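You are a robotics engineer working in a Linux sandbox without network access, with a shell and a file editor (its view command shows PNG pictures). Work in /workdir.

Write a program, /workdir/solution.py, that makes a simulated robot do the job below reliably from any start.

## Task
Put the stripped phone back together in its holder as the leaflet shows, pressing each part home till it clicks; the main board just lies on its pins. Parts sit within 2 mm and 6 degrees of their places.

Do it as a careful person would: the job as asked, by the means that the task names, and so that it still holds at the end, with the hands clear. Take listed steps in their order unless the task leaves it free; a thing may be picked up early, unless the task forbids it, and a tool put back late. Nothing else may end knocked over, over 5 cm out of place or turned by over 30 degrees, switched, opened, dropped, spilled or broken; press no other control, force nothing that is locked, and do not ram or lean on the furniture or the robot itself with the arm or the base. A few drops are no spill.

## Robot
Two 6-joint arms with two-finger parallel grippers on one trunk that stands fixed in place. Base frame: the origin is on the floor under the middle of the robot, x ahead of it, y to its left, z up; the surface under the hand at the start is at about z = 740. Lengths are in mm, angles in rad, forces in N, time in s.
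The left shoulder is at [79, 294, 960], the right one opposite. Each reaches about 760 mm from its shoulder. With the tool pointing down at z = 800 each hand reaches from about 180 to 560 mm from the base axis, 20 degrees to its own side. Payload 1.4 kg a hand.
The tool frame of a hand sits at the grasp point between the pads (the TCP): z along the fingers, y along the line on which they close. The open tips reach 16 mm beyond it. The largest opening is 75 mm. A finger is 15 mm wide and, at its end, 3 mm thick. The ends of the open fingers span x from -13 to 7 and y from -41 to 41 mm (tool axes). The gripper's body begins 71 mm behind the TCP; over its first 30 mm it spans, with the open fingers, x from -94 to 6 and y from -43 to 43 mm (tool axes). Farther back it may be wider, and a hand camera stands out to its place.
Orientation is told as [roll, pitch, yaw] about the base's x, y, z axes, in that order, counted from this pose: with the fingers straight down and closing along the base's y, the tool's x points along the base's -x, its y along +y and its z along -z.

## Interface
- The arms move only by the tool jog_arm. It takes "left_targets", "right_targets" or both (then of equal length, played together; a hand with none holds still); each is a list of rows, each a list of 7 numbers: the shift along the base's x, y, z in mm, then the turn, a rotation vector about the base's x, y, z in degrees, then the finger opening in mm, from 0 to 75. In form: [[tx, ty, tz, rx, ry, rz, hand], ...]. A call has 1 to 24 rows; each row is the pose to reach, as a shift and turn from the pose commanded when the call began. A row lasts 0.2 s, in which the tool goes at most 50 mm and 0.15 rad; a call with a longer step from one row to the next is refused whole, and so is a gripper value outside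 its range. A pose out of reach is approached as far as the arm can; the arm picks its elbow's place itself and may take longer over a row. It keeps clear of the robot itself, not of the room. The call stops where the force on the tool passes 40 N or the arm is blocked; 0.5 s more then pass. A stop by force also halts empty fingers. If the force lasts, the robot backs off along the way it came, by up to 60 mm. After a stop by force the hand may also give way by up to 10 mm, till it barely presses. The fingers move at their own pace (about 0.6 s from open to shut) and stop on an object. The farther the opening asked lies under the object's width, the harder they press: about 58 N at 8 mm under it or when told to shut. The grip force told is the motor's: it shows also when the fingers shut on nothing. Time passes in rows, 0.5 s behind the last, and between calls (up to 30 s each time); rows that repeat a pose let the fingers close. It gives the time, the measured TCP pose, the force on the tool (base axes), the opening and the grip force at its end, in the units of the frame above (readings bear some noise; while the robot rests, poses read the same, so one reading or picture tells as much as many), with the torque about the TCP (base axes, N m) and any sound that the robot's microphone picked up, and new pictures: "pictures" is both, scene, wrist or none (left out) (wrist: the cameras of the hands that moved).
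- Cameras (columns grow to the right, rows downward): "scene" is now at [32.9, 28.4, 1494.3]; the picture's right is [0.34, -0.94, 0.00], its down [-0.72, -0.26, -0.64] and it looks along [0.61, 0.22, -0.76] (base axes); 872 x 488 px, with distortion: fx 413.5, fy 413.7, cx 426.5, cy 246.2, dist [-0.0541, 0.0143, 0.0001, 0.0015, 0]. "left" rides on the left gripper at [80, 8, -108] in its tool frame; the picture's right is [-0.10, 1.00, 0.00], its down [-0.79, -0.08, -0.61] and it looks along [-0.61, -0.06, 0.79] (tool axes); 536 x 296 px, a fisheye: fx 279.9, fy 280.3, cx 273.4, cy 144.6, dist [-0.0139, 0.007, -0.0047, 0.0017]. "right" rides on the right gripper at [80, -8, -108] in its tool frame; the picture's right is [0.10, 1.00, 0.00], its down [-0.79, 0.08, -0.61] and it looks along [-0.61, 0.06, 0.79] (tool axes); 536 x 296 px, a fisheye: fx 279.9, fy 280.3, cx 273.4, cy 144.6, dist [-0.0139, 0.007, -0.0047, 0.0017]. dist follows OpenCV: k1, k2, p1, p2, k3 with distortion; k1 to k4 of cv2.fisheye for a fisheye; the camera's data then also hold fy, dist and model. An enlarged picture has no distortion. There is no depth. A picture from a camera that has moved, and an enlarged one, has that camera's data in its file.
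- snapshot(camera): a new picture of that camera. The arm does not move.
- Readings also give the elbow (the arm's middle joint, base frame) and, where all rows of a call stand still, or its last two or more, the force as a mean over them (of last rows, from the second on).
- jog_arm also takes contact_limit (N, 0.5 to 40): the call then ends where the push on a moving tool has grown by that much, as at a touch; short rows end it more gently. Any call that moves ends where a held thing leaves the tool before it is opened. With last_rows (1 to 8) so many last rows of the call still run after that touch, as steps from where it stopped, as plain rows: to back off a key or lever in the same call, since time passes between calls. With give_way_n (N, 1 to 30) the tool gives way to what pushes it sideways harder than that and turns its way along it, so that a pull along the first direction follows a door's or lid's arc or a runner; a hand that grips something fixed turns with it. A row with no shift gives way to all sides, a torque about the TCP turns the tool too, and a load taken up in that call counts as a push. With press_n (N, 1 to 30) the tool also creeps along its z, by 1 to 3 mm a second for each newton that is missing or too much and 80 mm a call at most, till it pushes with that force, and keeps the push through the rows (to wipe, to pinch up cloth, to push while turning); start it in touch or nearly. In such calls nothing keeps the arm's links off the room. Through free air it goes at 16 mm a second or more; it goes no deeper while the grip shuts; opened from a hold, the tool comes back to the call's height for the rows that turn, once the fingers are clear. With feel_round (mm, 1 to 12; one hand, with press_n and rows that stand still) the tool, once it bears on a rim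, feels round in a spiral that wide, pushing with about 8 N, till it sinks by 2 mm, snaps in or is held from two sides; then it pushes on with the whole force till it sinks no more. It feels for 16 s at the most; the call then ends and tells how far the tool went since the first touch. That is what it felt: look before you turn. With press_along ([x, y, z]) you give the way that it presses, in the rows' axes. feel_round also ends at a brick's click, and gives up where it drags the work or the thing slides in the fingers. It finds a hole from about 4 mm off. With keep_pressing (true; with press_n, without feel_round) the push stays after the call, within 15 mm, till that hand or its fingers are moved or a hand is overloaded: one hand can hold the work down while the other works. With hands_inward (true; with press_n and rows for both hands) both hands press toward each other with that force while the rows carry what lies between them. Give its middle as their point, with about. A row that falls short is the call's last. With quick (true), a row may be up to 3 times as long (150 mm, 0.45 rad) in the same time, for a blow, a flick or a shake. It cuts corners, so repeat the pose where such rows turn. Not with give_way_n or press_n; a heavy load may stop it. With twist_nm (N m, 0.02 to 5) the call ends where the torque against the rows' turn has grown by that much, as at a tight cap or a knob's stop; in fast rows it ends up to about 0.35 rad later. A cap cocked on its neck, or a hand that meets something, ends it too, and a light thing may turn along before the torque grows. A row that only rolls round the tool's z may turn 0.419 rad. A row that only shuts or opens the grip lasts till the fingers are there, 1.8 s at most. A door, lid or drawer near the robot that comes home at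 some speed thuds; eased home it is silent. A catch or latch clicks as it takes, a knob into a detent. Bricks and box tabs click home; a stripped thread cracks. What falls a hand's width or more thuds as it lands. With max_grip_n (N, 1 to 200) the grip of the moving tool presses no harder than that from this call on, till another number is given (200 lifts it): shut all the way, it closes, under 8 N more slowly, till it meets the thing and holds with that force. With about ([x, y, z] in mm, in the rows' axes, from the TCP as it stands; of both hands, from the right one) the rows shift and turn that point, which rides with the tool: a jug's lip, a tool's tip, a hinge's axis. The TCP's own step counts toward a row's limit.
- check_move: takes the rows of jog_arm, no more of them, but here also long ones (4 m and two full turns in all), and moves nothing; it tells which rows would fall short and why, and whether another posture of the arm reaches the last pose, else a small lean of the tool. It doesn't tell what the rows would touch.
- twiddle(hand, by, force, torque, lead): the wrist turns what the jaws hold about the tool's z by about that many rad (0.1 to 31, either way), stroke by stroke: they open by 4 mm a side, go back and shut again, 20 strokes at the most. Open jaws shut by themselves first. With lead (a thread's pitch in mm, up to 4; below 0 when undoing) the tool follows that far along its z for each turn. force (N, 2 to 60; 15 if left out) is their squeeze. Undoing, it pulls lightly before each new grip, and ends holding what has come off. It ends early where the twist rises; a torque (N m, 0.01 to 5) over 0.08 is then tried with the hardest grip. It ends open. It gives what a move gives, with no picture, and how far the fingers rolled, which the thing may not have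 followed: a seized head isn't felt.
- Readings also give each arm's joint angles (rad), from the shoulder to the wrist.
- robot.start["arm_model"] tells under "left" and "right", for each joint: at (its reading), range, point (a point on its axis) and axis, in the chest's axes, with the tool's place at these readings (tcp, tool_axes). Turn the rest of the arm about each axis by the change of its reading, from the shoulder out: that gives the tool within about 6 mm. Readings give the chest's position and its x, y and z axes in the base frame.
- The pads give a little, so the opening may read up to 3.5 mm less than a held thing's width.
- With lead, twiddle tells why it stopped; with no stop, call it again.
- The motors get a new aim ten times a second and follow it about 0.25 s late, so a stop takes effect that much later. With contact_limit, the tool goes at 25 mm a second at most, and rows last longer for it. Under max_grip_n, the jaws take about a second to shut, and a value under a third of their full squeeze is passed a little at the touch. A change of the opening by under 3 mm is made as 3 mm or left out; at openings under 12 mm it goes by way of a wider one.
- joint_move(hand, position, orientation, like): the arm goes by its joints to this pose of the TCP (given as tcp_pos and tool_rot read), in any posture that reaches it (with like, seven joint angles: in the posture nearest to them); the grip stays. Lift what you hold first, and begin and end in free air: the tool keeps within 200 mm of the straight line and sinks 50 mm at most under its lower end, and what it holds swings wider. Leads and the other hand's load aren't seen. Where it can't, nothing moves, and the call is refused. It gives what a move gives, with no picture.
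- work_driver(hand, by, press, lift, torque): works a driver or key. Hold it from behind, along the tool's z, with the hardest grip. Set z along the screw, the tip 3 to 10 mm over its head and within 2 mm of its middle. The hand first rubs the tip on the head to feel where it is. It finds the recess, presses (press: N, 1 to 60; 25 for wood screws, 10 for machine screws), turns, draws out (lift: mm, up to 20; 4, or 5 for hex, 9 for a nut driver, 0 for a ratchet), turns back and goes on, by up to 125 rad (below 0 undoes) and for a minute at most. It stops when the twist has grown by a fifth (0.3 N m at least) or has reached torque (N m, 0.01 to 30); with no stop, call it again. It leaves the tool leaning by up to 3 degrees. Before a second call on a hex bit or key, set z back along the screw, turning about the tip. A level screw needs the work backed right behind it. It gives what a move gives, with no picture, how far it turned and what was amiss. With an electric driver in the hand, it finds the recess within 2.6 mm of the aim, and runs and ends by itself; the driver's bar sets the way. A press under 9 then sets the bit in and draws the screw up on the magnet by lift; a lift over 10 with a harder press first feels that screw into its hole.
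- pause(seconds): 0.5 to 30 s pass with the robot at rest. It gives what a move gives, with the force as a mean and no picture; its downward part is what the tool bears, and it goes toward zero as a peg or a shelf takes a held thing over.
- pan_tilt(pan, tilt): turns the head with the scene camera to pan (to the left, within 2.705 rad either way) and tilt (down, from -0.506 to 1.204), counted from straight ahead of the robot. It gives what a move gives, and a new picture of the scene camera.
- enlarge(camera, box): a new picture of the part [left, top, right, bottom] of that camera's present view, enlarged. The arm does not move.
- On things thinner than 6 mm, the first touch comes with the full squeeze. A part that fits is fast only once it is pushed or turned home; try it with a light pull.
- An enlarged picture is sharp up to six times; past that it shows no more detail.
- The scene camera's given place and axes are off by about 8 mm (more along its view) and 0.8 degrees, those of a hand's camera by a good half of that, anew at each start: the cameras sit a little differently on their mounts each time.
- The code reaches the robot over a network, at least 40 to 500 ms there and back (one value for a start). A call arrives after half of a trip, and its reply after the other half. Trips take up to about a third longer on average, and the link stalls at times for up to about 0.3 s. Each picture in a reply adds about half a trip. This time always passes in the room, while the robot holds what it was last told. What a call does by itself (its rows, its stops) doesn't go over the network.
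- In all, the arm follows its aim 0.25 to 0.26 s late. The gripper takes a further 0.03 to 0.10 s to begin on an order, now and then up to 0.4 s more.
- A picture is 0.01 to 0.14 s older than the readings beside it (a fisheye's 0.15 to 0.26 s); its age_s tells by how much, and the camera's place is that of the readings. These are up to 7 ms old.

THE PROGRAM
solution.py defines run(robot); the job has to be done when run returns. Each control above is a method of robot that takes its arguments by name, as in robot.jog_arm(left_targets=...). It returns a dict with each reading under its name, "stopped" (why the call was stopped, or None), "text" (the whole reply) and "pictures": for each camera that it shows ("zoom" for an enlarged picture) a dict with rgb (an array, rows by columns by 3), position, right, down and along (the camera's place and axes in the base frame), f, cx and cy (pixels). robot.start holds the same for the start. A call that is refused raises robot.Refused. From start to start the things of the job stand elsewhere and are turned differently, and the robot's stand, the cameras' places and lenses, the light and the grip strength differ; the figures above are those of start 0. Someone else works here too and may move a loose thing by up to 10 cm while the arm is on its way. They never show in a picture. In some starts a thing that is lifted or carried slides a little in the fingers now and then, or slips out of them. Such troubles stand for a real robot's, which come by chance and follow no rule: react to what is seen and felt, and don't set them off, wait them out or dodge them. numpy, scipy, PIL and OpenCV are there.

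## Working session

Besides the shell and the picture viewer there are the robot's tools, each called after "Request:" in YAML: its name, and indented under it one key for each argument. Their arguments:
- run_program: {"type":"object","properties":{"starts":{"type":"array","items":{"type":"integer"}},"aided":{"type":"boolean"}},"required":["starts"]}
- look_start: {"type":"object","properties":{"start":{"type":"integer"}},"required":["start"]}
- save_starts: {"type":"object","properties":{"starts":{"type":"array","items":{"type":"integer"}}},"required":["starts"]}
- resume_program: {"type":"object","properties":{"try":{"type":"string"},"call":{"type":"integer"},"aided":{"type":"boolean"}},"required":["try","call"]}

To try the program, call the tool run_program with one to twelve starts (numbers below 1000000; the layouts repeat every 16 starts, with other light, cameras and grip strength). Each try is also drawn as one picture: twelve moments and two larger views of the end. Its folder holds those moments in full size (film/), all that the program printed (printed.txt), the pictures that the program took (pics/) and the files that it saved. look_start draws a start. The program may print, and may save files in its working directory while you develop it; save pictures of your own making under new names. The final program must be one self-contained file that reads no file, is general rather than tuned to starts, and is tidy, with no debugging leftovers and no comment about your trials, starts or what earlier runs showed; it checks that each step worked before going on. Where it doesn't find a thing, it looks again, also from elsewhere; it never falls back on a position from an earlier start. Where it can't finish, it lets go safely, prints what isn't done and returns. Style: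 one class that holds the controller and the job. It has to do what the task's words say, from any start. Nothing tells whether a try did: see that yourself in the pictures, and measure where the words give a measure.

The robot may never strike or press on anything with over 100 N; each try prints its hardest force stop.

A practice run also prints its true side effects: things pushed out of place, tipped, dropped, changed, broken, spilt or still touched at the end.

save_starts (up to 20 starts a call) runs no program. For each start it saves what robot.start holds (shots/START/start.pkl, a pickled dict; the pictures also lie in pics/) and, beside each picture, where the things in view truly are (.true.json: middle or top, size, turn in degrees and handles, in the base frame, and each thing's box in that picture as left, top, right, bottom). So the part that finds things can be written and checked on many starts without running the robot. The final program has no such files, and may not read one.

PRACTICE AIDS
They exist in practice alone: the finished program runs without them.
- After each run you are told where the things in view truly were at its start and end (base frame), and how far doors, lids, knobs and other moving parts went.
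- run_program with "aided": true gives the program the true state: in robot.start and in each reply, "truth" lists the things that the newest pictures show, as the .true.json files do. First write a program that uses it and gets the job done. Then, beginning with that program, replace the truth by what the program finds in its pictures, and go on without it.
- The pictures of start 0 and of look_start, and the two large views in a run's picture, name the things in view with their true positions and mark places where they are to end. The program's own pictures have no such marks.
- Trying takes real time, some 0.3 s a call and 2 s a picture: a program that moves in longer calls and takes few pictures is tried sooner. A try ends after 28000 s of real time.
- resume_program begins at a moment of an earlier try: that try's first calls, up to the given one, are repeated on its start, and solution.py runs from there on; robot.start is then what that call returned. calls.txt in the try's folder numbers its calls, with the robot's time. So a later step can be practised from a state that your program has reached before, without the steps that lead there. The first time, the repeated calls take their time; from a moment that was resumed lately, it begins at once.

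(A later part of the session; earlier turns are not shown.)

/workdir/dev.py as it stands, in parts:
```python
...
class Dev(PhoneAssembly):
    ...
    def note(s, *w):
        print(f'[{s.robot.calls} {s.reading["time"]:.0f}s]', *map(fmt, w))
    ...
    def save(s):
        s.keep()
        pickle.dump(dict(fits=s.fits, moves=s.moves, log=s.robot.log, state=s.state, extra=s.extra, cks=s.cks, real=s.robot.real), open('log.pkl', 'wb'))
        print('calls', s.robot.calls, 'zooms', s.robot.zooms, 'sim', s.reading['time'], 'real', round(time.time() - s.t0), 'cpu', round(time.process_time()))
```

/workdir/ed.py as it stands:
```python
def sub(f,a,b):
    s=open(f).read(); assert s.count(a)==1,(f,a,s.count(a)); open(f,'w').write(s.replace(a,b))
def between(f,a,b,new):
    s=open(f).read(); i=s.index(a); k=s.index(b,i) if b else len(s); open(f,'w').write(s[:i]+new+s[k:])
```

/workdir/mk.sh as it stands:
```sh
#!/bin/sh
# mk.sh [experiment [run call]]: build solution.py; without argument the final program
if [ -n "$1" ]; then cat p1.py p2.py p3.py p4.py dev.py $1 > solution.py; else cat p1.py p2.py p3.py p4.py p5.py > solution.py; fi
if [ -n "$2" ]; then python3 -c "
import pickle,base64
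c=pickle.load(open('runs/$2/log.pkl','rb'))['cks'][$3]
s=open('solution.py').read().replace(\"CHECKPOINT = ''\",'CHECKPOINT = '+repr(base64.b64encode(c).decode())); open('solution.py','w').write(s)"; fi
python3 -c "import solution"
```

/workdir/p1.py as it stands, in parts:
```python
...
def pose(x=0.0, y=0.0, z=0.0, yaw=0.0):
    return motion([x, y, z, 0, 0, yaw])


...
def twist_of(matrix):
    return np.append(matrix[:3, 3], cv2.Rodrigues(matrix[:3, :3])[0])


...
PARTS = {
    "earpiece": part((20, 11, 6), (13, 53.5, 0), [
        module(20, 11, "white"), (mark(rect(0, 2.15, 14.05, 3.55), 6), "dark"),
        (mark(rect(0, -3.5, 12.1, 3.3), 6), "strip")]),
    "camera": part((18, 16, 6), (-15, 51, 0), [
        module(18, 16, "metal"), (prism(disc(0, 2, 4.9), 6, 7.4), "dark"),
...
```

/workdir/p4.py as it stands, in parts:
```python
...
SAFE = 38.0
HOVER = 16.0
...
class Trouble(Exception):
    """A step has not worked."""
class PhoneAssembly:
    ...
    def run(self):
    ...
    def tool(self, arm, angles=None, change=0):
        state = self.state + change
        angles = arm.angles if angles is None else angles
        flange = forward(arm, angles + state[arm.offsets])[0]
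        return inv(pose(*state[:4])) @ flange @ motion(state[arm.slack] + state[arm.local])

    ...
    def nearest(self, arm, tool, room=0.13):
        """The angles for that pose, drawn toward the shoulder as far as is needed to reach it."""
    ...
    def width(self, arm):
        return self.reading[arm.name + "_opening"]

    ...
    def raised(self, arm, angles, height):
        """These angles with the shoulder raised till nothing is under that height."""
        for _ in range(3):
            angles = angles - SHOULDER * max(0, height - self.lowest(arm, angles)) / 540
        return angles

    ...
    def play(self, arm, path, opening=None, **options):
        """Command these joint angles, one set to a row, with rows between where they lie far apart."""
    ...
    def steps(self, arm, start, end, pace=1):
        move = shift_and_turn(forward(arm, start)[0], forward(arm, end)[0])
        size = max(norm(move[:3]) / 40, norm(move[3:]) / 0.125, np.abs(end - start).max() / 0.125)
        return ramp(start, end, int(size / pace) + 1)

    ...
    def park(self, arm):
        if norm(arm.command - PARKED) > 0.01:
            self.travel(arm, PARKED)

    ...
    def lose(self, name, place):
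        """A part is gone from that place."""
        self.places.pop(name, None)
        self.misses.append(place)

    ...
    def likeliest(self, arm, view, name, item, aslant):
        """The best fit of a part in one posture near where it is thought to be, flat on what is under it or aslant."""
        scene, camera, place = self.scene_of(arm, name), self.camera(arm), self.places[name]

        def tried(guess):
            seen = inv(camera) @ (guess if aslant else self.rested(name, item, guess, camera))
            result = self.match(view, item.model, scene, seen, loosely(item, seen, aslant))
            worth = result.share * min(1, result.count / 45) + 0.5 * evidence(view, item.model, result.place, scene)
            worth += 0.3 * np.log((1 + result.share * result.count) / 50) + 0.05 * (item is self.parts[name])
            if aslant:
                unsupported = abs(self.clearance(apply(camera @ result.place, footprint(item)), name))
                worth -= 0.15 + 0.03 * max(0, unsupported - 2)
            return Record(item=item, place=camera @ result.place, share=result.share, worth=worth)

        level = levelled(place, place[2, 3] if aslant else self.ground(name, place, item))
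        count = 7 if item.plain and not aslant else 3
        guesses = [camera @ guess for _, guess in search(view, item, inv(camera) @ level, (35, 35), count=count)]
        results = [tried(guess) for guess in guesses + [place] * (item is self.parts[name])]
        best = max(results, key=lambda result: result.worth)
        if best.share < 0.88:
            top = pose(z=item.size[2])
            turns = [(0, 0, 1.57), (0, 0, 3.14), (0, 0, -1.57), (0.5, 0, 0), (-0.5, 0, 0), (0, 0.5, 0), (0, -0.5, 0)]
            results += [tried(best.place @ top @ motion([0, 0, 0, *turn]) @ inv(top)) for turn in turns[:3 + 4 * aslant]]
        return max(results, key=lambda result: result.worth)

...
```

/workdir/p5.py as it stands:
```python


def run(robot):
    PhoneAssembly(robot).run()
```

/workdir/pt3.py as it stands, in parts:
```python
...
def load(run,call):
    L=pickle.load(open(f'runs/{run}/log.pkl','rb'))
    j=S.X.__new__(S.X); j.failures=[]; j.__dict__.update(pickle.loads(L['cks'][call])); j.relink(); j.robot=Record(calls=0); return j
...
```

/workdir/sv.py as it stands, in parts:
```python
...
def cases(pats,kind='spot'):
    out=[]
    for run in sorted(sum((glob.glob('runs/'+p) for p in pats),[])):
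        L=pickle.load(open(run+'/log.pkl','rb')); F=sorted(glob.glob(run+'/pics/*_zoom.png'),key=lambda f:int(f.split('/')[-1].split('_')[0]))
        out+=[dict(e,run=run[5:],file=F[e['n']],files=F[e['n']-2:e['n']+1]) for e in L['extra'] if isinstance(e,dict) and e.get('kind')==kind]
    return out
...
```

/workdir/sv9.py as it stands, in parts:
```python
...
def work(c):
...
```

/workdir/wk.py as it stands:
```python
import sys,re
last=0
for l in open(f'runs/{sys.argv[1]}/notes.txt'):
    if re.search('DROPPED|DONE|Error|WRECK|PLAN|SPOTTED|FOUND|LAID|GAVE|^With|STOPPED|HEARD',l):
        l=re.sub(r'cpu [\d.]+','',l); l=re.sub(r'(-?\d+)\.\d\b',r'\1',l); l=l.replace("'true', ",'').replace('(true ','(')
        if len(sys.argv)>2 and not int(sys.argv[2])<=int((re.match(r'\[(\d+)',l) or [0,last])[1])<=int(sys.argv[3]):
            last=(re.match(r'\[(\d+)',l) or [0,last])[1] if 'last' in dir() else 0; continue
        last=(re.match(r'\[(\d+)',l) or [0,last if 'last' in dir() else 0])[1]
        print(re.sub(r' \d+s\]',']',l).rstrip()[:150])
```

```bash
cd /workdir && python3 - <<'E'
from ed import *
sub('p4.py','''        if best.share < 0.88:
            top =''','''        if best.share < 0.88 and item.tilt in (0, np.pi):
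            top =''')
E
./mk.sh x9.py; cat > pf2.py <<'E'
from sv9 import *
import cProfile,pstats
C={(c['run'],c['call']):c for c in cases(['042_start13','042_start5','042_start15'])}
for k in [('042_start13',166)]+[[k for k,c in C.items() if c['name']==n][3] for n in ('main board',)]:
    c=C[k]; c['vis']=True; cProfile.run("r=work(c)",'pf.out'); print(k,r['res'],r['s'],r['t'],len(r['log']))
    if k[1]==166: pstats.Stats('pf.out').sort_stats('cumtime').print_stats(16)
E
OMP_NUM_THREADS=1 python3 pf2.py | cut -c1-130
```

```text
('042_start13', 166) wrong t47 [1, -4, 4] 12.340569262 20
Sat Dec 26 05:48:25 2026    pf.out

         3812337 function calls in 12.358 seconds

   Ordered by: cumulative time
   List reduced from 299 to 16 due to restriction <16>

   ncalls  tottime  percall  cumtime  percall filename:lineno(function)
        1    0.000    0.000   12.358   12.358 {built-in method builtins.exec}
        1    0.000    0.000   12.357   12.357 <string>:1(<module>)
        1    0.000    0.000   12.357   12.357 /workdir/sv9.py:6(work)
        1    0.000    0.000   12.344   12.344 /workdir/solution.py:1254(recognise)
       20    0.001    0.000   12.316    0.616 /workdir/sv9.py:9(lk)
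       20    0.001    0.000   12.314    0.616 /workdir/solution.py:1274(likeliest)
      106    0.005    0.000    8.046    0.076 /workdir/solution.py:1278(tried)
    40737    2.430    0.000    4.702    0.000 /workdir/solution.py:166(trace)
     1898    0.445    0.000    4.488    0.002 /workdir/solution.py:373(render)
      106    0.001    0.000    4.439    0.042 /workdir/solution.py:1113(match)
      106    0.053    0.001    4.437    0.042 /workdir/solution.py:484(fit)
       20    0.099    0.005    4.243    0.212 /workdir/solution.py:584(search)
     1576    3.384    0.002    3.384    0.002 {matchTemplate}
      449    0.003    0.000    2.513    0.006 /workdir/solution.py:1118(<lambda>)
      449    0.051    0.000    2.510    0.006 /workdir/solution.py:408(outline)
      106    0.032    0.000    1.991    0.019 /workdir/solution.py:537(evidence)


('042_start13', 96) ok t8 [-1, 1, -2] 7.2303856679999985 20
```

```bash
cd /workdir && cat > x10.py <<'E'


class X(Dev):
    """The whole job, with one drop of each larger part on its true way."""
    def __init__(s, robot):
        s.rng = np.random.default_rng(int(abs(sum(robot.start['left_tcp_pos'])) * 10) + SEED)
        s.drops = {n: DROPS * (k > 4) for k, n in enumerate(PARTS)}; s.row = None
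        super().__init__(robot); s.cpu0 = time.process_time()
    def next_step(s, name):
        if time.process_time() - s.cpu0 > CAP: raise StopIteration
        super().next_step(name)
    def order(s, control, **a):
        if s.row is not None and control == 'jog_arm':
            for rows in (v for k, v in a.items() if k.endswith('targets')):
                for r in rows[:s.row]: r[6] = 0
        super().order(control, **a)
    def insert(s, arm, name):
        if not s.drops[name]: return super().insert(arm, name)
        s.drops[name] -= 1; item = PARTS[name]
        goal = s.raised(arm, s.nearest(arm, item.seat @ pose(z=item.mouth) @ s.plan.tool, 0), item.seat[2, 3] + HOVER)
        for other in s.arms:
            if other is not arm: s.park(other)
        way = [arm.command] + [s.raised(arm, q, SAFE) for q in [arm.command, *s.steps(arm, arm.command, goal)]] + [goal]
        path = [q for a, b in zip(way, way[1:]) for q in s.steps(arm, a, b)]
        s.row = int(s.rng.integers(2, max(3, min(len(path), 20)))); opening = s.width(arm) + s.rng.uniform(3.5, 8)
        place, arm.load = arm.load.place, None
        try: s.play(arm, (path + [goal])[:s.row + 1], opening)
        finally: row, s.row = s.row, None
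        s.lose(name, s.tool(arm) @ place)
        s.note('DROPPED', name, 'row', row, len(path), twist_of(s.tool(arm) @ place))
        raise Trouble('it was dropped')


SEED, DROPS, CAP = 1, 1, 520


def run(robot):
    import sys
    out = sys.stdout; sys.stdout = open('notes.txt', 'w')
    job = X(robot)
    try: job.run()
    except Exception: traceback.print_exc(file=sys.stdout)
    finally:
        job.note('DONE', len(job.done)); job.save(); sys.stdout.close(); sys.stdout = out
        print(*open('notes.txt').read().splitlines()[-2:], sep='\n')
E
./mk.sh x10.py
```

```text
(no output)
```

Request:
run_program:
  starts: [0,1,2,3,4,5,7,9,12,14]
  aided: true

```text
start 0: the program ran to its end; ended at 895 s after 430 calls; force stops 0; side effects: none; picture: runs/043_start0/film.png
truly, at the start (base frame, mm): main board middle [464.0, 155.0, 756.0], turned -80.0 degrees; processor shield middle [535.0, 80.0, 756.0], turned -58.0 degrees; camera unit middle [595.0, 80.0, 758.0], turned -108.0 degrees; earpiece unit middle [600.0, -130.0, 757.0], turned -78.0 degrees; charging port unit middle [540.0, -133.0, 757.0], turned -160.0 degrees; loudspeaker unit middle [480.0, -130.0, 757.0], turned -65.0 degrees; vibration motor middle [475.0, 80.0, 757.0], turned -90.0 degrees; slim battery middle [560.0, -210.0, 757.0], turned -106.0 degrees; back cover middle [578.0, 165.0, 751.0], turned -90.0 degrees; clamped phone frame middle [530.0, -25.0, 765.0], turned -90.0 degrees; beige job board middle [530.0, -25.0, 748.0], turned -90.0 degrees
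truly, at the end (base frame, mm): main board middle [558.0, -25.0, 781.0], turned -89.0 degrees; processor shield middle [550.0, 75.0, 753.0], turned -97.0 degrees; camera unit middle [581.0, -10.0, 781.0], turned -90.0 degrees; earpiece unit middle [584.0, -38.0, 780.0], turned -90.0 degrees; charging port unit middle [478.0, -25.0, 780.0], turned -91.0 degrees; loudspeaker unit middle [479.0, -42.0, 780.0], turned -89.0 degrees; vibration motor middle [478.0, -7.0, 780.0], turned -92.0 degrees; slim battery middle [560.0, -210.0, 757.0], turned -106.0 degrees; back cover middle [578.0, 165.0, 751.0], turned -90.0 degrees
[430 895s] DONE 6
calls 430 zooms 89 sim 895.2 real 1308 cpu 279

start 1: the program ran to its end; ended at 1399 s after 661 calls; force stops 0; side effects: none; picture: runs/043_start1/film.png
truly, at the start (base frame, mm): main board middle [464.0, 155.0, 756.0], turned -80.0 degrees; processor shield middle [535.0, 80.0, 756.0], turned -58.0 degrees; camera unit middle [595.0, 80.0, 758.0], turned -108.0 degrees; earpiece unit middle [600.0, -130.0, 757.0], turned -78.0 degrees; charging port unit middle [540.0, -133.0, 757.0], turned -160.0 degrees; loudspeaker unit middle [480.0, -130.0, 757.0], turned -65.0 degrees; vibration motor middle [475.0, 80.0, 757.0], turned -90.0 degrees; slim battery middle [560.0, -210.0, 757.0], turned -106.0 degrees; back cover middle [578.0, 165.0, 751.0], turned -90.0 degrees; clamped phone frame middle [530.0, -25.0, 765.0], turned -90.0 degrees; beige job board middle [530.0, -25.0, 748.0], turned -90.0 degrees
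truly, at the end (base frame, mm): main board middle [559.0, -25.0, 781.0], turned -90.0 degrees; processor shield middle [559.0, -25.0, 783.0], turned 90.0 degrees; camera unit middle [582.0, -10.0, 781.0], turned -91.0 degrees; loudspeaker unit middle [480.0, -43.0, 780.0], turned -88.0 degrees; vibration motor middle [479.0, -8.0, 780.0], turned -90.0 degrees; slim battery middle [518.0, -25.0, 781.0], turned -90.0 degrees; back cover middle [531.0, -25.0, 782.0], turned -90.0 degrees
[661 1399s] DONE 9
calls 661 zooms 109 sim 1399.2 real 1720 cpu 241

start 2: the program ran to its end; ended at 1658 s after 777 calls; force stops 0; side effects: none; picture: runs/043_start2/film.png
truly, at the start (base frame, mm): main board middle [464.0, 155.0, 756.0], turned -80.0 degrees; processor shield middle [535.0, 80.0, 756.0], turned -58.0 degrees; camera unit middle [595.0, 80.0, 758.0], turned -108.0 degrees; earpiece unit middle [600.0, -130.0, 757.0], turned -78.0 degrees; charging port unit middle [540.0, -133.0, 757.0], turned -160.0 degrees; loudspeaker unit middle [480.0, -130.0, 757.0], turned -65.0 degrees; vibration motor middle [475.0, 80.0, 757.0], turned -90.0 degrees; slim battery middle [560.0, -210.0, 757.0], turned -106.0 degrees; back cover middle [578.0, 165.0, 751.0], turned -90.0 degrees; clamped phone frame middle [530.0, -25.0, 765.0], turned -90.0 degrees; beige job board middle [530.0, -25.0, 748.0], turned -90.0 degrees
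truly, at the end (base frame, mm): main board middle [559.0, -25.0, 781.0], turned -90.0 degrees; processor shield middle [559.0, -25.0, 783.0], turned 90.0 degrees; camera unit middle [582.0, -10.0, 781.0], turned -90.0 degrees; charging port unit middle [479.0, -25.0, 780.0], turned -90.0 degrees; loudspeaker unit middle [480.0, -43.0, 780.0], turned -89.0 degrees; slim battery middle [518.0, -25.0, 781.0], turned -90.0 degrees; back cover middle [531.0, -25.0, 782.0], turned -90.0 degrees
[777 1658s] DONE 9
calls 777 zooms 121 sim 1657.6 real 2019 cpu 255

start 3: the program ran to its end; ended at 692 s after 415 calls; force stops 0; side effects: none; picture: runs/043_start3/film.png
truly, at the start (base frame, mm): main board middle [464.0, 155.0, 756.0], turned -80.0 degrees; processor shield middle [535.0, 80.0, 756.0], turned -58.0 degrees; camera unit middle [595.0, 80.0, 758.0], turned -108.0 degrees; earpiece unit middle [600.0, -130.0, 757.0], turned -78.0 degrees; charging port unit middle [540.0, -133.0, 757.0], turned -160.0 degrees; loudspeaker unit middle [480.0, -130.0, 757.0], turned -65.0 degrees; vibration motor middle [475.0, 80.0, 757.0], turned -90.0 degrees; slim battery middle [560.0, -210.0, 757.0], turned -106.0 degrees; back cover middle [578.0, 165.0, 751.0], turned -90.0 degrees; clamped phone frame middle [530.0, -25.0, 765.0], turned -90.0 degrees; beige job board middle [530.0, -25.0, 748.0], turned -90.0 degrees
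truly, at the end (base frame, mm): main board middle [558.0, -25.0, 781.0], turned -90.0 degrees; processor shield middle [565.0, 35.0, 748.0], turned -1.0 degrees; camera unit middle [581.0, -10.0, 781.0], turned -90.0 degrees; earpiece unit middle [584.0, -38.0, 780.0], turned -90.0 degrees; charging port unit middle [478.0, -25.0, 780.0], turned -89.0 degrees; loudspeaker unit middle [479.0, -43.0, 780.0], turned -90.0 degrees; vibration motor middle [478.0, -8.0, 780.0], turned -90.0 degrees; slim battery middle [560.0, -210.0, 757.0], turned -106.0 degrees; back cover middle [578.0, 165.0, 751.0], turned -90.0 degrees
[415 692s] DONE 6
calls 415 zooms 60 sim 692.2 real 973 cpu 107

start 4: the program ran to its end; ended at 544 s after 325 calls; force stops 0; side effects: none; picture: runs/043_start4/film.png
truly, at the start (base frame, mm): main board middle [464.0, 155.0, 756.0], turned -80.0 degrees; processor shield middle [535.0, 80.0, 756.0], turned -58.0 degrees; camera unit middle [595.0, 80.0, 758.0], turned -108.0 degrees; earpiece unit middle [600.0, -130.0, 757.0], turned -78.0 degrees; charging port unit middle [540.0, -133.0, 757.0], turned -160.0 degrees; loudspeaker unit middle [480.0, -130.0, 757.0], turned -65.0 degrees; vibration motor middle [475.0, 80.0, 757.0], turned -90.0 degrees; slim battery middle [560.0, -210.0, 757.0], turned -106.0 degrees; back cover middle [578.0, 165.0, 751.0], turned -90.0 degrees; clamped phone frame middle [530.0, -25.0, 765.0], turned -90.0 degrees; beige job board middle [530.0, -25.0, 748.0], turned -90.0 degrees
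truly, at the end (base frame, mm): main board middle [526.0, -17.0, 779.0], turned -5.0 degrees; processor shield middle [535.0, 80.0, 756.0], turned -58.0 degrees; camera unit middle [581.0, -10.0, 781.0], turned -90.0 degrees; earpiece unit middle [584.0, -38.0, 780.0], turned -91.0 degrees; charging port unit middle [478.0, -25.0, 780.0], turned -91.0 degrees; loudspeaker unit middle [479.0, -42.0, 780.0], turned -89.0 degrees; vibration motor middle [478.0, -8.0, 780.0], turned -90.0 degrees; slim battery middle [560.0, -210.0, 757.0], turned -106.0 degrees; back cover middle [578.0, 165.0, 751.0], turned -90.0 degrees
[325 544s] DONE 5
calls 325 zooms 43 sim 543.7 real 706 cpu 54

start 5: the program ran to its end; ended at 942 s after 563 calls; force stops 0; side effects: none; picture: runs/043_start5/film.png
truly, at the start (base frame, mm): main board middle [464.0, 155.0, 756.0], turned -80.0 degrees; processor shield middle [535.0, 80.0, 756.0], turned -58.0 degrees; camera unit middle [595.0, 80.0, 758.0], turned -108.0 degrees; earpiece unit middle [600.0, -130.0, 757.0], turned -78.0 degrees; charging port unit middle [540.0, -133.0, 757.0], turned -160.0 degrees; loudspeaker unit middle [480.0, -130.0, 757.0], turned -65.0 degrees; vibration motor middle [475.0, 80.0, 757.0], turned -90.0 degrees; slim battery middle [560.0, -210.0, 757.0], turned -106.0 degrees; back cover middle [578.0, 165.0, 751.0], turned -90.0 degrees; clamped phone frame middle [530.0, -25.0, 765.0], turned -90.0 degrees; beige job board middle [530.0, -25.0, 748.0], turned -90.0 degrees
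truly, at the end (base frame, mm): main board middle [559.0, -25.0, 781.0], turned -90.0 degrees; processor shield middle [559.0, -25.0, 783.0], turned 90.0 degrees; camera unit middle [582.0, -10.0, 781.0], turned -90.0 degrees; charging port unit middle [478.0, -25.0, 780.0], turned -91.0 degrees; loudspeaker unit middle [479.0, -43.0, 780.0], turned -89.0 degrees; slim battery middle [517.0, -25.0, 781.0], turned -90.0 degrees; back cover middle [530.0, -25.0, 782.0], turned -90.0 degrees
[563 942s] DONE 9
calls 563 zooms 87 sim 941.6 real 1272 cpu 106

start 7: the program ran to its end; ended at 935 s after 541 calls; force stops 0; side effects: none; picture: runs/043_start7/film.png
truly, at the start (base frame, mm): main board middle [464.0, 155.0, 756.0], turned -80.0 degrees; processor shield middle [535.0, 80.0, 756.0], turned -58.0 degrees; camera unit middle [595.0, 80.0, 758.0], turned -108.0 degrees; earpiece unit middle [600.0, -130.0, 757.0], turned -78.0 degrees; charging port unit middle [540.0, -133.0, 757.0], turned -160.0 degrees; loudspeaker unit middle [480.0, -130.0, 757.0], turned -65.0 degrees; vibration motor middle [475.0, 80.0, 757.0], turned -90.0 degrees; slim battery middle [560.0, -210.0, 757.0], turned -106.0 degrees; back cover middle [578.0, 165.0, 751.0], turned -90.0 degrees; clamped phone frame middle [530.0, -25.0, 765.0], turned -90.0 degrees; beige job board middle [530.0, -25.0, 748.0], turned -90.0 degrees
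truly, at the end (base frame, mm): main board middle [559.0, -25.0, 781.0], turned -90.0 degrees; processor shield middle [559.0, -25.0, 783.0], turned 90.0 degrees; camera unit middle [582.0, -10.0, 781.0], turned -90.0 degrees; charging port unit middle [479.0, -25.0, 780.0], turned -91.0 degrees; loudspeaker unit middle [480.0, -42.0, 780.0], turned -90.0 degrees; vibration motor middle [479.0, -8.0, 780.0], turned -88.0 degrees; slim battery middle [518.0, -25.0, 781.0], turned -90.0 degrees; back cover middle [531.0, -25.0, 782.0], turned -90.0 degrees
[541 935s] DONE 9
calls 541 zooms 80 sim 934.9 real 1219 cpu 94

start 9: the program ran to its end; ended at 768 s after 527 calls; force stops 0; side effects: none; picture: runs/043_start9/film.png
truly, at the start (base frame, mm): main board middle [464.0, 155.0, 756.0], turned -80.0 degrees; processor shield middle [535.0, 80.0, 756.0], turned -58.0 degrees; camera unit middle [595.0, 80.0, 758.0], turned -108.0 degrees; earpiece unit middle [600.0, -130.0, 757.0], turned -78.0 degrees; charging port unit middle [540.0, -133.0, 757.0], turned -160.0 degrees; loudspeaker unit middle [480.0, -130.0, 757.0], turned -65.0 degrees; vibration motor middle [475.0, 80.0, 757.0], turned -90.0 degrees; slim battery middle [560.0, -210.0, 757.0], turned -106.0 degrees; back cover middle [578.0, 165.0, 751.0], turned -90.0 degrees; clamped phone frame middle [530.0, -25.0, 765.0], turned -90.0 degrees; beige job board middle [530.0, -25.0, 748.0], turned -90.0 degrees
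truly, at the end (base frame, mm): main board middle [559.0, -25.0, 781.0], turned -90.0 degrees; processor shield middle [559.0, -25.0, 783.0], turned -91.0 degrees; camera unit middle [581.0, -10.0, 781.0], turned -90.0 degrees; charging port unit middle [478.0, -25.0, 780.0], turned -91.0 degrees; loudspeaker unit middle [479.0, -42.0, 780.0], turned -90.0 degrees; vibration motor middle [478.0, -8.0, 780.0], turned -90.0 degrees; slim battery middle [517.0, -25.0, 781.0], turned -90.0 degrees; back cover middle [530.0, -25.0, 782.0], turned -90.0 degrees
[527 768s] DONE 9
calls 527 zooms 79 sim 768.2 real 1019 cpu 84

start 12: the program ran to its end; ended at 1291 s after 657 calls; force stops 0; side effects: none; picture: runs/043_start12/film.png
truly, at the start (base frame, mm): main board middle [464.0, 155.0, 756.0], turned -80.0 degrees; processor shield middle [535.0, 80.0, 756.0], turned -58.0 degrees; camera unit middle [595.0, 80.0, 758.0], turned -108.0 degrees; earpiece unit middle [600.0, -130.0, 757.0], turned -78.0 degrees; charging port unit middle [540.0, -133.0, 757.0], turned -160.0 degrees; loudspeaker unit middle [480.0, -130.0, 757.0], turned -65.0 degrees; vibration motor middle [475.0, 80.0, 757.0], turned -90.0 degrees; slim battery middle [560.0, -210.0, 757.0], turned -106.0 degrees; back cover middle [578.0, 165.0, 751.0], turned -90.0 degrees; clamped phone frame middle [530.0, -25.0, 765.0], turned -90.0 degrees; beige job board middle [530.0, -25.0, 748.0], turned -90.0 degrees
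truly, at the end (base frame, mm): main board middle [559.0, -25.0, 781.0], turned -90.0 degrees; processor shield middle [559.0, -25.0, 783.0], turned 90.0 degrees; camera unit middle [582.0, -10.0, 781.0], turned -90.0 degrees; loudspeaker unit middle [480.0, -42.0, 780.0], turned -89.0 degrees; vibration motor middle [479.0, -8.0, 780.0], turned -88.0 degrees; slim battery middle [518.0, -25.0, 781.0], turned -90.0 degrees; back cover middle [531.0, -25.0, 782.0], turned -90.0 degrees
[657 1291s] DONE 9
calls 657 zooms 91 sim 1291.1 real 1608 cpu 176

start 14: the program ran to its end; ended at 1541 s after 755 calls; force stops 0; side effects: none; picture: runs/043_start14/film.png
truly, at the start (base frame, mm): main board middle [464.0, 105.0, 756.0], turned -80.0 degrees; processor shield middle [535.0, 30.0, 756.0], turned -58.0 degrees; camera unit middle [595.0, 30.0, 758.0], turned -108.0 degrees; earpiece unit middle [600.0, -180.0, 757.0], turned -78.0 degrees; charging port unit middle [540.0, -183.0, 757.0], turned -160.0 degrees; loudspeaker unit middle [480.0, -180.0, 757.0], turned -65.0 degrees; vibration motor middle [475.0, 30.0, 757.0], turned -90.0 degrees; slim battery middle [560.0, -260.0, 757.0], turned -106.0 degrees; back cover middle [547.0, 130.0, 751.0], turned -13.0 degrees; clamped phone frame middle [530.0, -75.0, 765.0], turned -90.0 degrees; beige job board middle [530.0, -75.0, 748.0], turned -90.0 degrees
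truly, at the end (base frame, mm): main board middle [559.0, -75.0, 781.0], turned -90.0 degrees; processor shield middle [559.0, -75.0, 783.0], turned 90.0 degrees; camera unit middle [582.0, -60.0, 781.0], turned -90.0 degrees; charging port unit middle [479.0, -75.0, 780.0], turned -90.0 degrees; loudspeaker unit middle [480.0, -92.0, 780.0], turned -91.0 degrees; vibration motor middle [479.0, -57.0, 780.0], turned -92.0 degrees; slim battery middle [518.0, -75.0, 781.0], turned -90.0 degrees; back cover middle [531.0, -75.0, 782.0], turned -90.0 degrees; clamped phone frame middle [531.0, -75.0, 765.0], turned -90.0 degrees; beige job board middle [530.0, -75.0, 748.0], turned -90.0 degrees
[755 1541s] DONE 9
calls 755 zooms 107 sim 1541.3 real 1845 cpu 221
```

```bash
cd /workdir; for s in 0 3 4; do echo == $s; python3 wk.py 043_start$s | sed -n '/DROPPED/,$p' | cut -c1-150 | head -60; tail -5 runs/043_start$s/notes.txt | cut -c1-200; done
```

```text
== 0
[263] DROPPED main board row 3 13 [-133 -13 44 6 -4 7]
With the main board: it was dropped.
[268] FOUND main board 0  [-164 -35 -30 0 0 7] ([495, 140, 748] -81.00 0 [746, 750])
[271] SPOTTED wide main board 0 [-168 -36 -30 0 0 9] tilt 0 ([495, 140, 748] -81.00 0 [746, 750])
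[271] PLAN main board left 0 38 1.49 posture 0  from [-168 -36 -30 0 0 9] to [0 28 2 0 0 0]
[275] SPOTTED main board 0 [-167 -36 -30 -0 0 9] tilt 0 ([495, 140, 748] -81.00 0 [746, 750])
[306] PLAN shield right 0 34 0.80 posture 0  from [-104 6 -22 0 -0 30] to [0 28 4 0 0 0]
[312] SPOTTED shield 0 [-105 6 -22 0 0 31] tilt 0 ([535, 80, 756] -58.00 0 [754, 758])
[323] DROPPED shield row 4 8 [-52 33 25 2 2 13]
With the shield: it was dropped.
[329] FOUND shield 0  [-39 60 -17 0 0 -90] ([550, 75, 753] -97.00 42 [746, 761])
With the shield: it is not where it was thought to be.
[339] FOUND shield 0  [-39 -67 -17 0 0 -90] ([550, 75, 753] -97.00 42 [746, 761])
With the shield: it is not where it was thought to be.
[347] FOUND shield 0  [-52 33 -17 0 0 13] ([550, 75, 753] -97.00 42 [746, 761])
With the shield: it is not where it was thought to be.
[357] FOUND shield 0  [39 -67 -17 0 0 -90] ([550, 75, 753] -97.00 42 [746, 761])
With the shield: it is not where it was thought to be.
[365] FOUND shield 0  [-195 -100 -30 0 0 0] ([550, 75, 753] -97.00 42 [746, 761])
With the shield: it is not where it was thought to be.
[373] FOUND shield 0  [-40 -42 -17 0 0 -90] ([550, 75, 753] -97.00 42 [746, 761])
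With the shield: it is not where it was thought to be.
[381] FOUND shield 0  [-39 60 -17 0 0 -90] ([550, 75, 753] -97.00 42 [746, 761])
With the shield: it is not where it was thought to be.
[391] FOUND shield 0  [-39 -67 -17 0 0 -90] ([550, 75, 753] -97.00 42 [746, 761])
With the shield: it is not where it was thought to be.
[399] FOUND shield 0  [-52 33 -17 0 0 13] ([550, 75, 753] -97.00 42 [746, 761])
With the shield: it is not where it was thought to be.
[409] FOUND shield 0  [-0 -74 -2 0 0 0] ([550, 75, 753] -97.00 42 [746, 761])
[412] SPOTTED wide shield 1 [17 -51 6 0 0 -0] tilt 0 ([550, 75, 753] -97.00 42 [746, 761])
[412] PLAN shield left 90 42 2.80 posture 1 LANDS 0 from [17 -51 6 0 0 179] to [-130 -70 21 121 -44 88]
[417] SPOTTED shield 1 [17 -51 6 0 0 179] tilt 0 ([550, 75, 753] -97.00 42 [746, 761])
KeyError: 'shield'
[430] DONE 6
    finally: s.note('  gripped', [(r[arm.name + '_opening'], r[arm.name + '_gripper_force']) for _, _, r in s.robot.log[-2:]], s.offset(arm, inv(s.plan.tool) @ s.plan.frame, s.places[name] @ s.plan.fr
                                                                                                                                                                              ~~~~~~~~^^^^^^
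KeyError: 'shield'
[430 895s] DONE 6
calls 430 zooms 89 sim 895.2 real 1308 cpu 279
== 3
[276] DROPPED main board row 3 13 [-133 -13 45 7 -5 6]
With the main board: it was dropped.
[281] FOUND main board 1  [-157 -49 -22 0 0 7] ([486, 134, 748] -83.00 180 [746, 750])
[284] SPOTTED wide main board 1 [-160 -47 -26 -0 0 6] tilt 0 ([486, 134, 748] -83.00 180 [746, 750])
[284] PLAN main board right 90 42 1.95 posture 1 LANDS 0 from [-160 -47 -26 -0 0 6] to [175 -66 13 37 -102 27]
[289] SPOTTED main board 1 [-160 -44 -26 -0 0 7] tilt 0 ([486, 134, 748] -83.00 180 [746, 750])
[326] SPOTTED wide main board 0 [176 -102 -30 0 0 -73] tilt 0 ([433, -200, 748] -164.00 0 [746, 750])
[326] PLAN main board right 0 26 1.20 posture 0  from [176 -102 -30 0 0 -73] to [0 28 2 0 0 0]
[329] SPOTTED main board 0 [177 -101 -30 -0 0 -73] tilt 0 ([433, -200, 748] -164.00 0 [746, 750])
[359] PLAN shield left 0 34 0.80 posture 0  from [-104 6 -22 0 -0 30] to [0 28 4 0 0 0]
[364] SPOTTED shield 0 [-105 4 -22 0 0 31] tilt 0 ([535, 80, 756] -58.00 0 [754, 758])
[375] DROPPED shield row 6 8 [4 41 52 7 -2 1]
With the shield: it was dropped.
[381] FOUND shield 0  [-60 35 -30 0 0 -90] ([565, 35, 748] -1.00 180 [746, 750])
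[384] SPOTTED wide shield 1 [-59 34 -30 0 0 -91] tilt 0 ([565, 35, 748] -1.00 180 [746, 750])
[384] PLAN shield left 180 -30 0.27 posture 1  from [-59 34 -30 0 0 -91] to [-140 -80 -30 0 0 40]
With the shield: it does not lie as was thought.
[390] SPOTTED wide shield 1 [-59 33 -30 0 0 -91] tilt 0 ([565, 35, 748] -1.00 180 [746, 750])
[390] PLAN shield left 0 42 0.98 posture 1  from [-59 33 -30 0 0 -91] to [-140 -80 -30 0 0 40]
With the shield: it does not lie as was thought.
[398] SPOTTED wide shield 1 [-59 33 -30 0 0 -91] tilt 0 ([565, 35, 748] -1.00 180 [746, 750])
[398] PLAN shield left 180 -30 0.94 posture 1  from [-59 33 -30 0 0 -91] to [-140 -80 -30 0 0 40]
[402] SPOTTED shield 1 [-59 34 -30 -0 0 -91] tilt 0 ([565, 35, 748] -1.00 180 [746, 750])
KeyError: 'shield'
[415] DONE 6
    finally: s.note('  gripped', [(r[arm.name + '_opening'], r[arm.name + '_gripper_force']) for _, _, r in s.robot.log[-2:]], s.offset(arm, inv(s.plan.tool) @ s.plan.frame, s.places[name] @ s.plan.fr
                                                                                                                                                                              ~~~~~~~~^^^^^^
KeyError: 'shield'
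[415 692s] DONE 6
calls 415 zooms 60 sim 692.2 real 973 cpu 107
== 4
[299] DROPPED main board row 11 13 [8 36 47 2 -3 -0]
With the main board: it was dropped.
[305] FOUND main board 1  [-7 0 2 0 0 -90] ([533, -18, 780] -2.00 173 [776, 785])
[308] SPOTTED wide main board 1 [-6 3 2 4 4 -91] tilt 6 ([533, -18, 780] -2.00 173 [776, 785])
[308] PLAN main board right 0 18 2.13 posture 1  from [-6 3 2 4 -4 88] to [160 -80 -30 0 0 0]
[311] SPOTTED main board 1 [-6 3 1 4 -5 88] tilt 6 ([533, -18, 780] -2.00 173 [776, 785])
KeyError: 'main board'
[325] DONE 5
    finally: s.note('  gripped', [(r[arm.name + '_opening'], r[arm.name + '_gripper_force']) for _, _, r in s.robot.log[-2:]], s.offset(arm, inv(s.plan.tool) @ s.plan.frame, s.places[name] @ s.plan.fr
                                                                                                                                                                              ~~~~~~~~^^^^^^
KeyError: 'main board'
[325 544s] DONE 5
calls 325 zooms 43 sim 543.7 real 706 cpu 54
```

```bash
cd /workdir && sed -n '/^\[384 /,/Traceback/p' runs/043_start3/notes.txt | cut -c1-170 | grep -v posture\ [2-5] | head -50; echo; sed -n '/^\[308 /,/Traceback/p' runs/043_start4/notes.txt | cut -c1-170 | tail -14; echo;  sed -n '/^\[412 /,/Traceback/p' runs/043_start0/notes.txt | cut -c1-170 | head -30; for s in 0 3 4; do ls runs/043_start$s/pics/*zoom.png | sort -V | tail -2; done
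```

```text
[384 584s]     posture 0  worth 1.43 share 1.00 [-59.7 35.7 -32.0 0.4 0.5 -91.4] cpu 0.71
[384 584s]     posture 1  worth 1.49 share 0.99 [-59.8 35.3 -31.5 0.2 0.4 -91.5] cpu 0.77
[384 584s] SPOTTED wide shield 1 [-59.9 34.4 -30.5 0.0 0.0 -91.5] tilt 0 (true [565.0, 35.0, 748.0] -1.00 180 [746.0, 750.0])
[384 584s] -- step shield
[384 584s] PLAN shield left 180 -30 0.27 posture 1  from [-59.9 34.4 -30.5 0.0 0.0 -91.5] to [-140.0 -80.0 -30.5 0.0 0.0 40.0] cpu 10.85
[387 606s]     fit#68 shield/1 0.65 236 [0.2 -0.5 -0.5 -0.1 0.1 0.4] sd [0.04 0.07 0.66]
With the shield: it does not lie as was thought.
[387 606s] -- step shield
[390 612s]     posture 0  worth 1.34 share 1.00 [-59.4 35.2 -31.7 0.2 0.3 -91.5] cpu 0.56
[390 612s]     posture 1  worth 1.48 share 0.98 [-59.5 34.8 -31.3 -0.0 0.3 -91.5] cpu 0.69
[390 612s] SPOTTED wide shield 1 [-59.5 33.9 -30.5 0.0 0.0 -91.5] tilt 0 (true [565.0, 35.0, 748.0] -1.00 180 [746.0, 750.0])
[390 612s] -- step shield
[390 612s] PLAN shield left 0 42 0.98 posture 1  from [-59.5 33.9 -30.5 0.0 0.0 -91.5] to [-140.0 -80.0 -30.5 0.0 0.0 40.0] cpu 10.86
[394 635s]     fit#69 shield/1 0.75 154 [-0.4 -1.1 -1.2 -0.1 -0.1 0.1] sd [0.07 0.69 0.3 ]
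With the shield: it does not lie as was thought.
[394 635s] -- step shield
[398 643s]     posture 0  worth 1.29 share 1.00 [-59.4 35.2 -31.9 0.2 0.4 -91.5] cpu 0.61
[398 643s]     posture 1  worth 1.38 share 0.93 [-59.5 34.8 -31.4 -0.0 0.3 -91.5] cpu 0.77
[398 643s] SPOTTED wide shield 1 [-59.6 33.8 -30.5 0.0 0.0 -91.5] tilt 0 (true [565.0, 35.0, 748.0] -1.00 180 [746.0, 750.0])
[398 643s] -- step shield
[398 643s] PLAN shield left 180 -30 0.94 posture 1  from [-59.6 33.8 -30.5 0.0 0.0 -91.5] to [-140.0 -80.0 -30.5 0.0 0.0 40.0] cpu 14.04
[402 670s]     fit#70 shield/1 0.76 239 [-0.2 -0.4 -0.7 -0.1 0.1 0.4] sd [0.04 0.06 0.66]
[402 670s] SPOTTED shield 1 [-59.8 34.0 -30.5 -0.0 0.0 -91.1] tilt 0 (true [565.0, 35.0, 748.0] -1.00 180 [746.0, 750.0])
[402 670s]   lined 0 [6.0 -2.2 21.2 -0.4 -2.2 -0.6]
[407 674s]   lined 5 [2.5 -0.0 5.9 2.0 -1.1 0.4]
[408 677s]   down [1.0 -1.5 3.7 1.3 -0.7 0.3] [-8.2, 2.8, 6.2]
Traceback (most recent call last):

[308 487s]     posture 9 aslant worth 0.19 share 0.47 [-7.1 -31.7 9.9 -2.2 -7.2 -94.9] cpu 0.31
[308 487s]     posture 10 aslant worth 0.26 share 0.33 [-3.7 -5.9 4.4 -13.9 -12.0 87.4] cpu 0.38
[308 487s]     posture 11 aslant worth 0.61 share 0.62 [-3.5 -1.8 0.6 18.0 -15.2 -90.5] cpu 0.31
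[308 487s]     posture 12 aslant worth 0.30 share 0.42 [-6.8 -24.3 1.9 7.1 1.3 91.9] cpu 0.38
[308 487s]     posture 13 aslant worth 0.60 share 0.61 [-7.3 -23.0 -1.2 -2.2 6.4 -88.0] cpu 0.29
[308 487s] SPOTTED wide main board 1 [-6.8 3.8 2.2 4.5 4.4 -91.8] tilt 6 (true [533.0, -18.0, 780.0] -2.00 173 [776.0, 785.0])
[308 487s] -- step main board
[308 487s] PLAN main board right 0 18 2.13 posture 1  from [-6.8 3.8 2.2 4.3 -4.5 88.0] to [160.0 -80.0 -30.5 0.0 0.0 0.0] cpu 18.10
[311 519s]     fit#55 main board/1 0.98 119 [0.0 0.1 -1.0 -0.9 -0.8 0.1] sd [0.04 0.44 0.4 ]
[311 519s] SPOTTED main board 1 [-6.8 3.9 1.6 4.3 -5.8 88.0] tilt 6 (true [533.0, -18.0, 780.0] -2.00 173 [776.0, 785.0])
[313 521s]   lined 2 [5.1 2.0 10.8 1.3 -1.2 -0.3]
[317 525s]   lined 4 [4.0 0.5 7.1 0.6 -0.9 -0.7]
[318 528s]   down [1.7 -0.4 0.3 0.2 -0.2 -0.6] [-11.3, -4.7, 4.9]
Traceback (most recent call last):

[412 852s]     posture 0  worth 0.77 share 0.79 [17.8 -51.2 6.4 -0.2 -1.1 -0.7] cpu 0.69
[412 852s]     posture 1  worth 0.59 share 0.60 [17.5 -51.1 6.0 -0.1 -1.3 -0.5] cpu 0.71
[412 852s]     posture 2  worth 0.18 share 0.53 [0.2 -78.0 -18.5 0.7 0.5 179.0] cpu 0.71
[412 852s]     posture 3  worth 0.32 share 0.58 [15.0 -77.3 -17.4 -0.5 -0.1 -90.5] cpu 0.78
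[412 852s]     posture 4  worth 0.18 share 0.53 [0.2 -78.0 -18.5 -0.3 0.5 -1.0] cpu 0.74
[412 852s]     posture 5  worth 0.32 share 0.58 [15.0 -77.3 -17.4 -0.1 0.5 89.5] cpu 0.74
[412 852s]     posture 0 aslant worth 0.53 share 0.80 [1.6 -71.0 -1.5 -1.0 1.9 -0.9] cpu 0.59
[412 852s]     posture 1 aslant worth 0.38 share 0.61 [-5.4 -55.6 1.5 -41.7 -1.3 -1.0] cpu 0.66
[412 852s]     posture 2 aslant worth 0.31 share 0.74 [10.2 -77.3 8.0 1.2 10.8 179.3] cpu 0.43
[412 852s]     posture 3 aslant worth 0.31 share 0.66 [13.4 -79.1 -4.7 2.1 -12.6 -89.6] cpu 0.51
[412 852s]     posture 4 aslant worth 0.15 share 0.65 [3.5 -78.4 -5.6 -5.3 9.2 -1.0] cpu 0.41
[412 852s]     posture 5 aslant worth 0.31 share 0.66 [13.4 -79.1 -4.7 -12.6 -2.1 89.7] cpu 0.49
[412 852s]     posture 6 aslant worth -0.37 share 0.27 [-22.9 -65.7 -4.5 -4.5 -3.9 -84.9] cpu 0.34
[412 852s]     posture 7 aslant worth 0.01 share 0.55 [-2.1 -61.8 -7.9 1.4 9.2 89.2] cpu 0.25
[412 852s]     posture 8 aslant worth -0.29 share 0.50 [-19.4 -45.3 -8.2 -15.3 -13.6 9.4] cpu 0.35
[412 852s]     posture 9 aslant worth 0.30 share 0.54 [14.5 -70.5 -4.5 -1.9 -3.4 1.1] cpu 0.28
[412 852s]     posture 10 aslant worth -0.37 share 0.27 [-22.9 -65.7 -4.5 -4.0 4.6 94.9] cpu 0.35
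[412 852s]     posture 11 aslant worth -0.39 share 0.25 [-17.2 -65.3 2.1 -10.6 -7.3 -84.2] cpu 0.25
[412 852s]     posture 12 aslant worth -0.29 share 0.50 [-19.4 -45.3 -8.2 20.2 -22.7 -168.0] cpu 0.35
[412 852s]     posture 13 aslant worth -0.21 share 0.28 [-18.0 -68.2 -4.9 -18.3 4.9 56.4] cpu 0.25
[412 852s] SPOTTED wide shield 1 [17.7 -51.2 6.1 0.0 0.0 -0.7] tilt 0 (true [550.0, 75.0, 753.0] -97.00 42 [746.0, 761.0])
[412 852s] -- step shield
[412 852s] PLAN shield left 90 42 2.80 posture 1 LANDS 0 from [17.7 -51.2 6.1 0.0 0.0 179.3] to [-130.9 -70.9 21.4 121.5 -44.2 88.6] cpu 0.43
[417 874s]     fit#75 shield/1 0.28 141 [-1.0 1.1 -0.6 -0.1 -0.0 -2.2] sd [0.78 0.06 0.28]
[417 874s] SPOTTED shield 1 [17.7 -51.2 6.1 0.0 0.0 179.3] tilt 0 (true [550.0, 75.0, 753.0] -97.00 42 [746.0, 761.0])
[419 877s]   lined 2 [-4.1 2.1 13.4 1.3 1.5 0.2]
[424 882s]   lined 5 [-0.0 -0.8 0.3 -0.9 1.3 -0.0]
Traceback (most recent call last):
runs/043_start0/pics/458_zoom.png
runs/043_start0/pics/463_zoom.png
runs/043_start3/pics/443_zoom.png
runs/043_start3/pics/447_zoom.png
runs/043_start4/pics/348_zoom.png
runs/043_start4/pics/352_zoom.png
```

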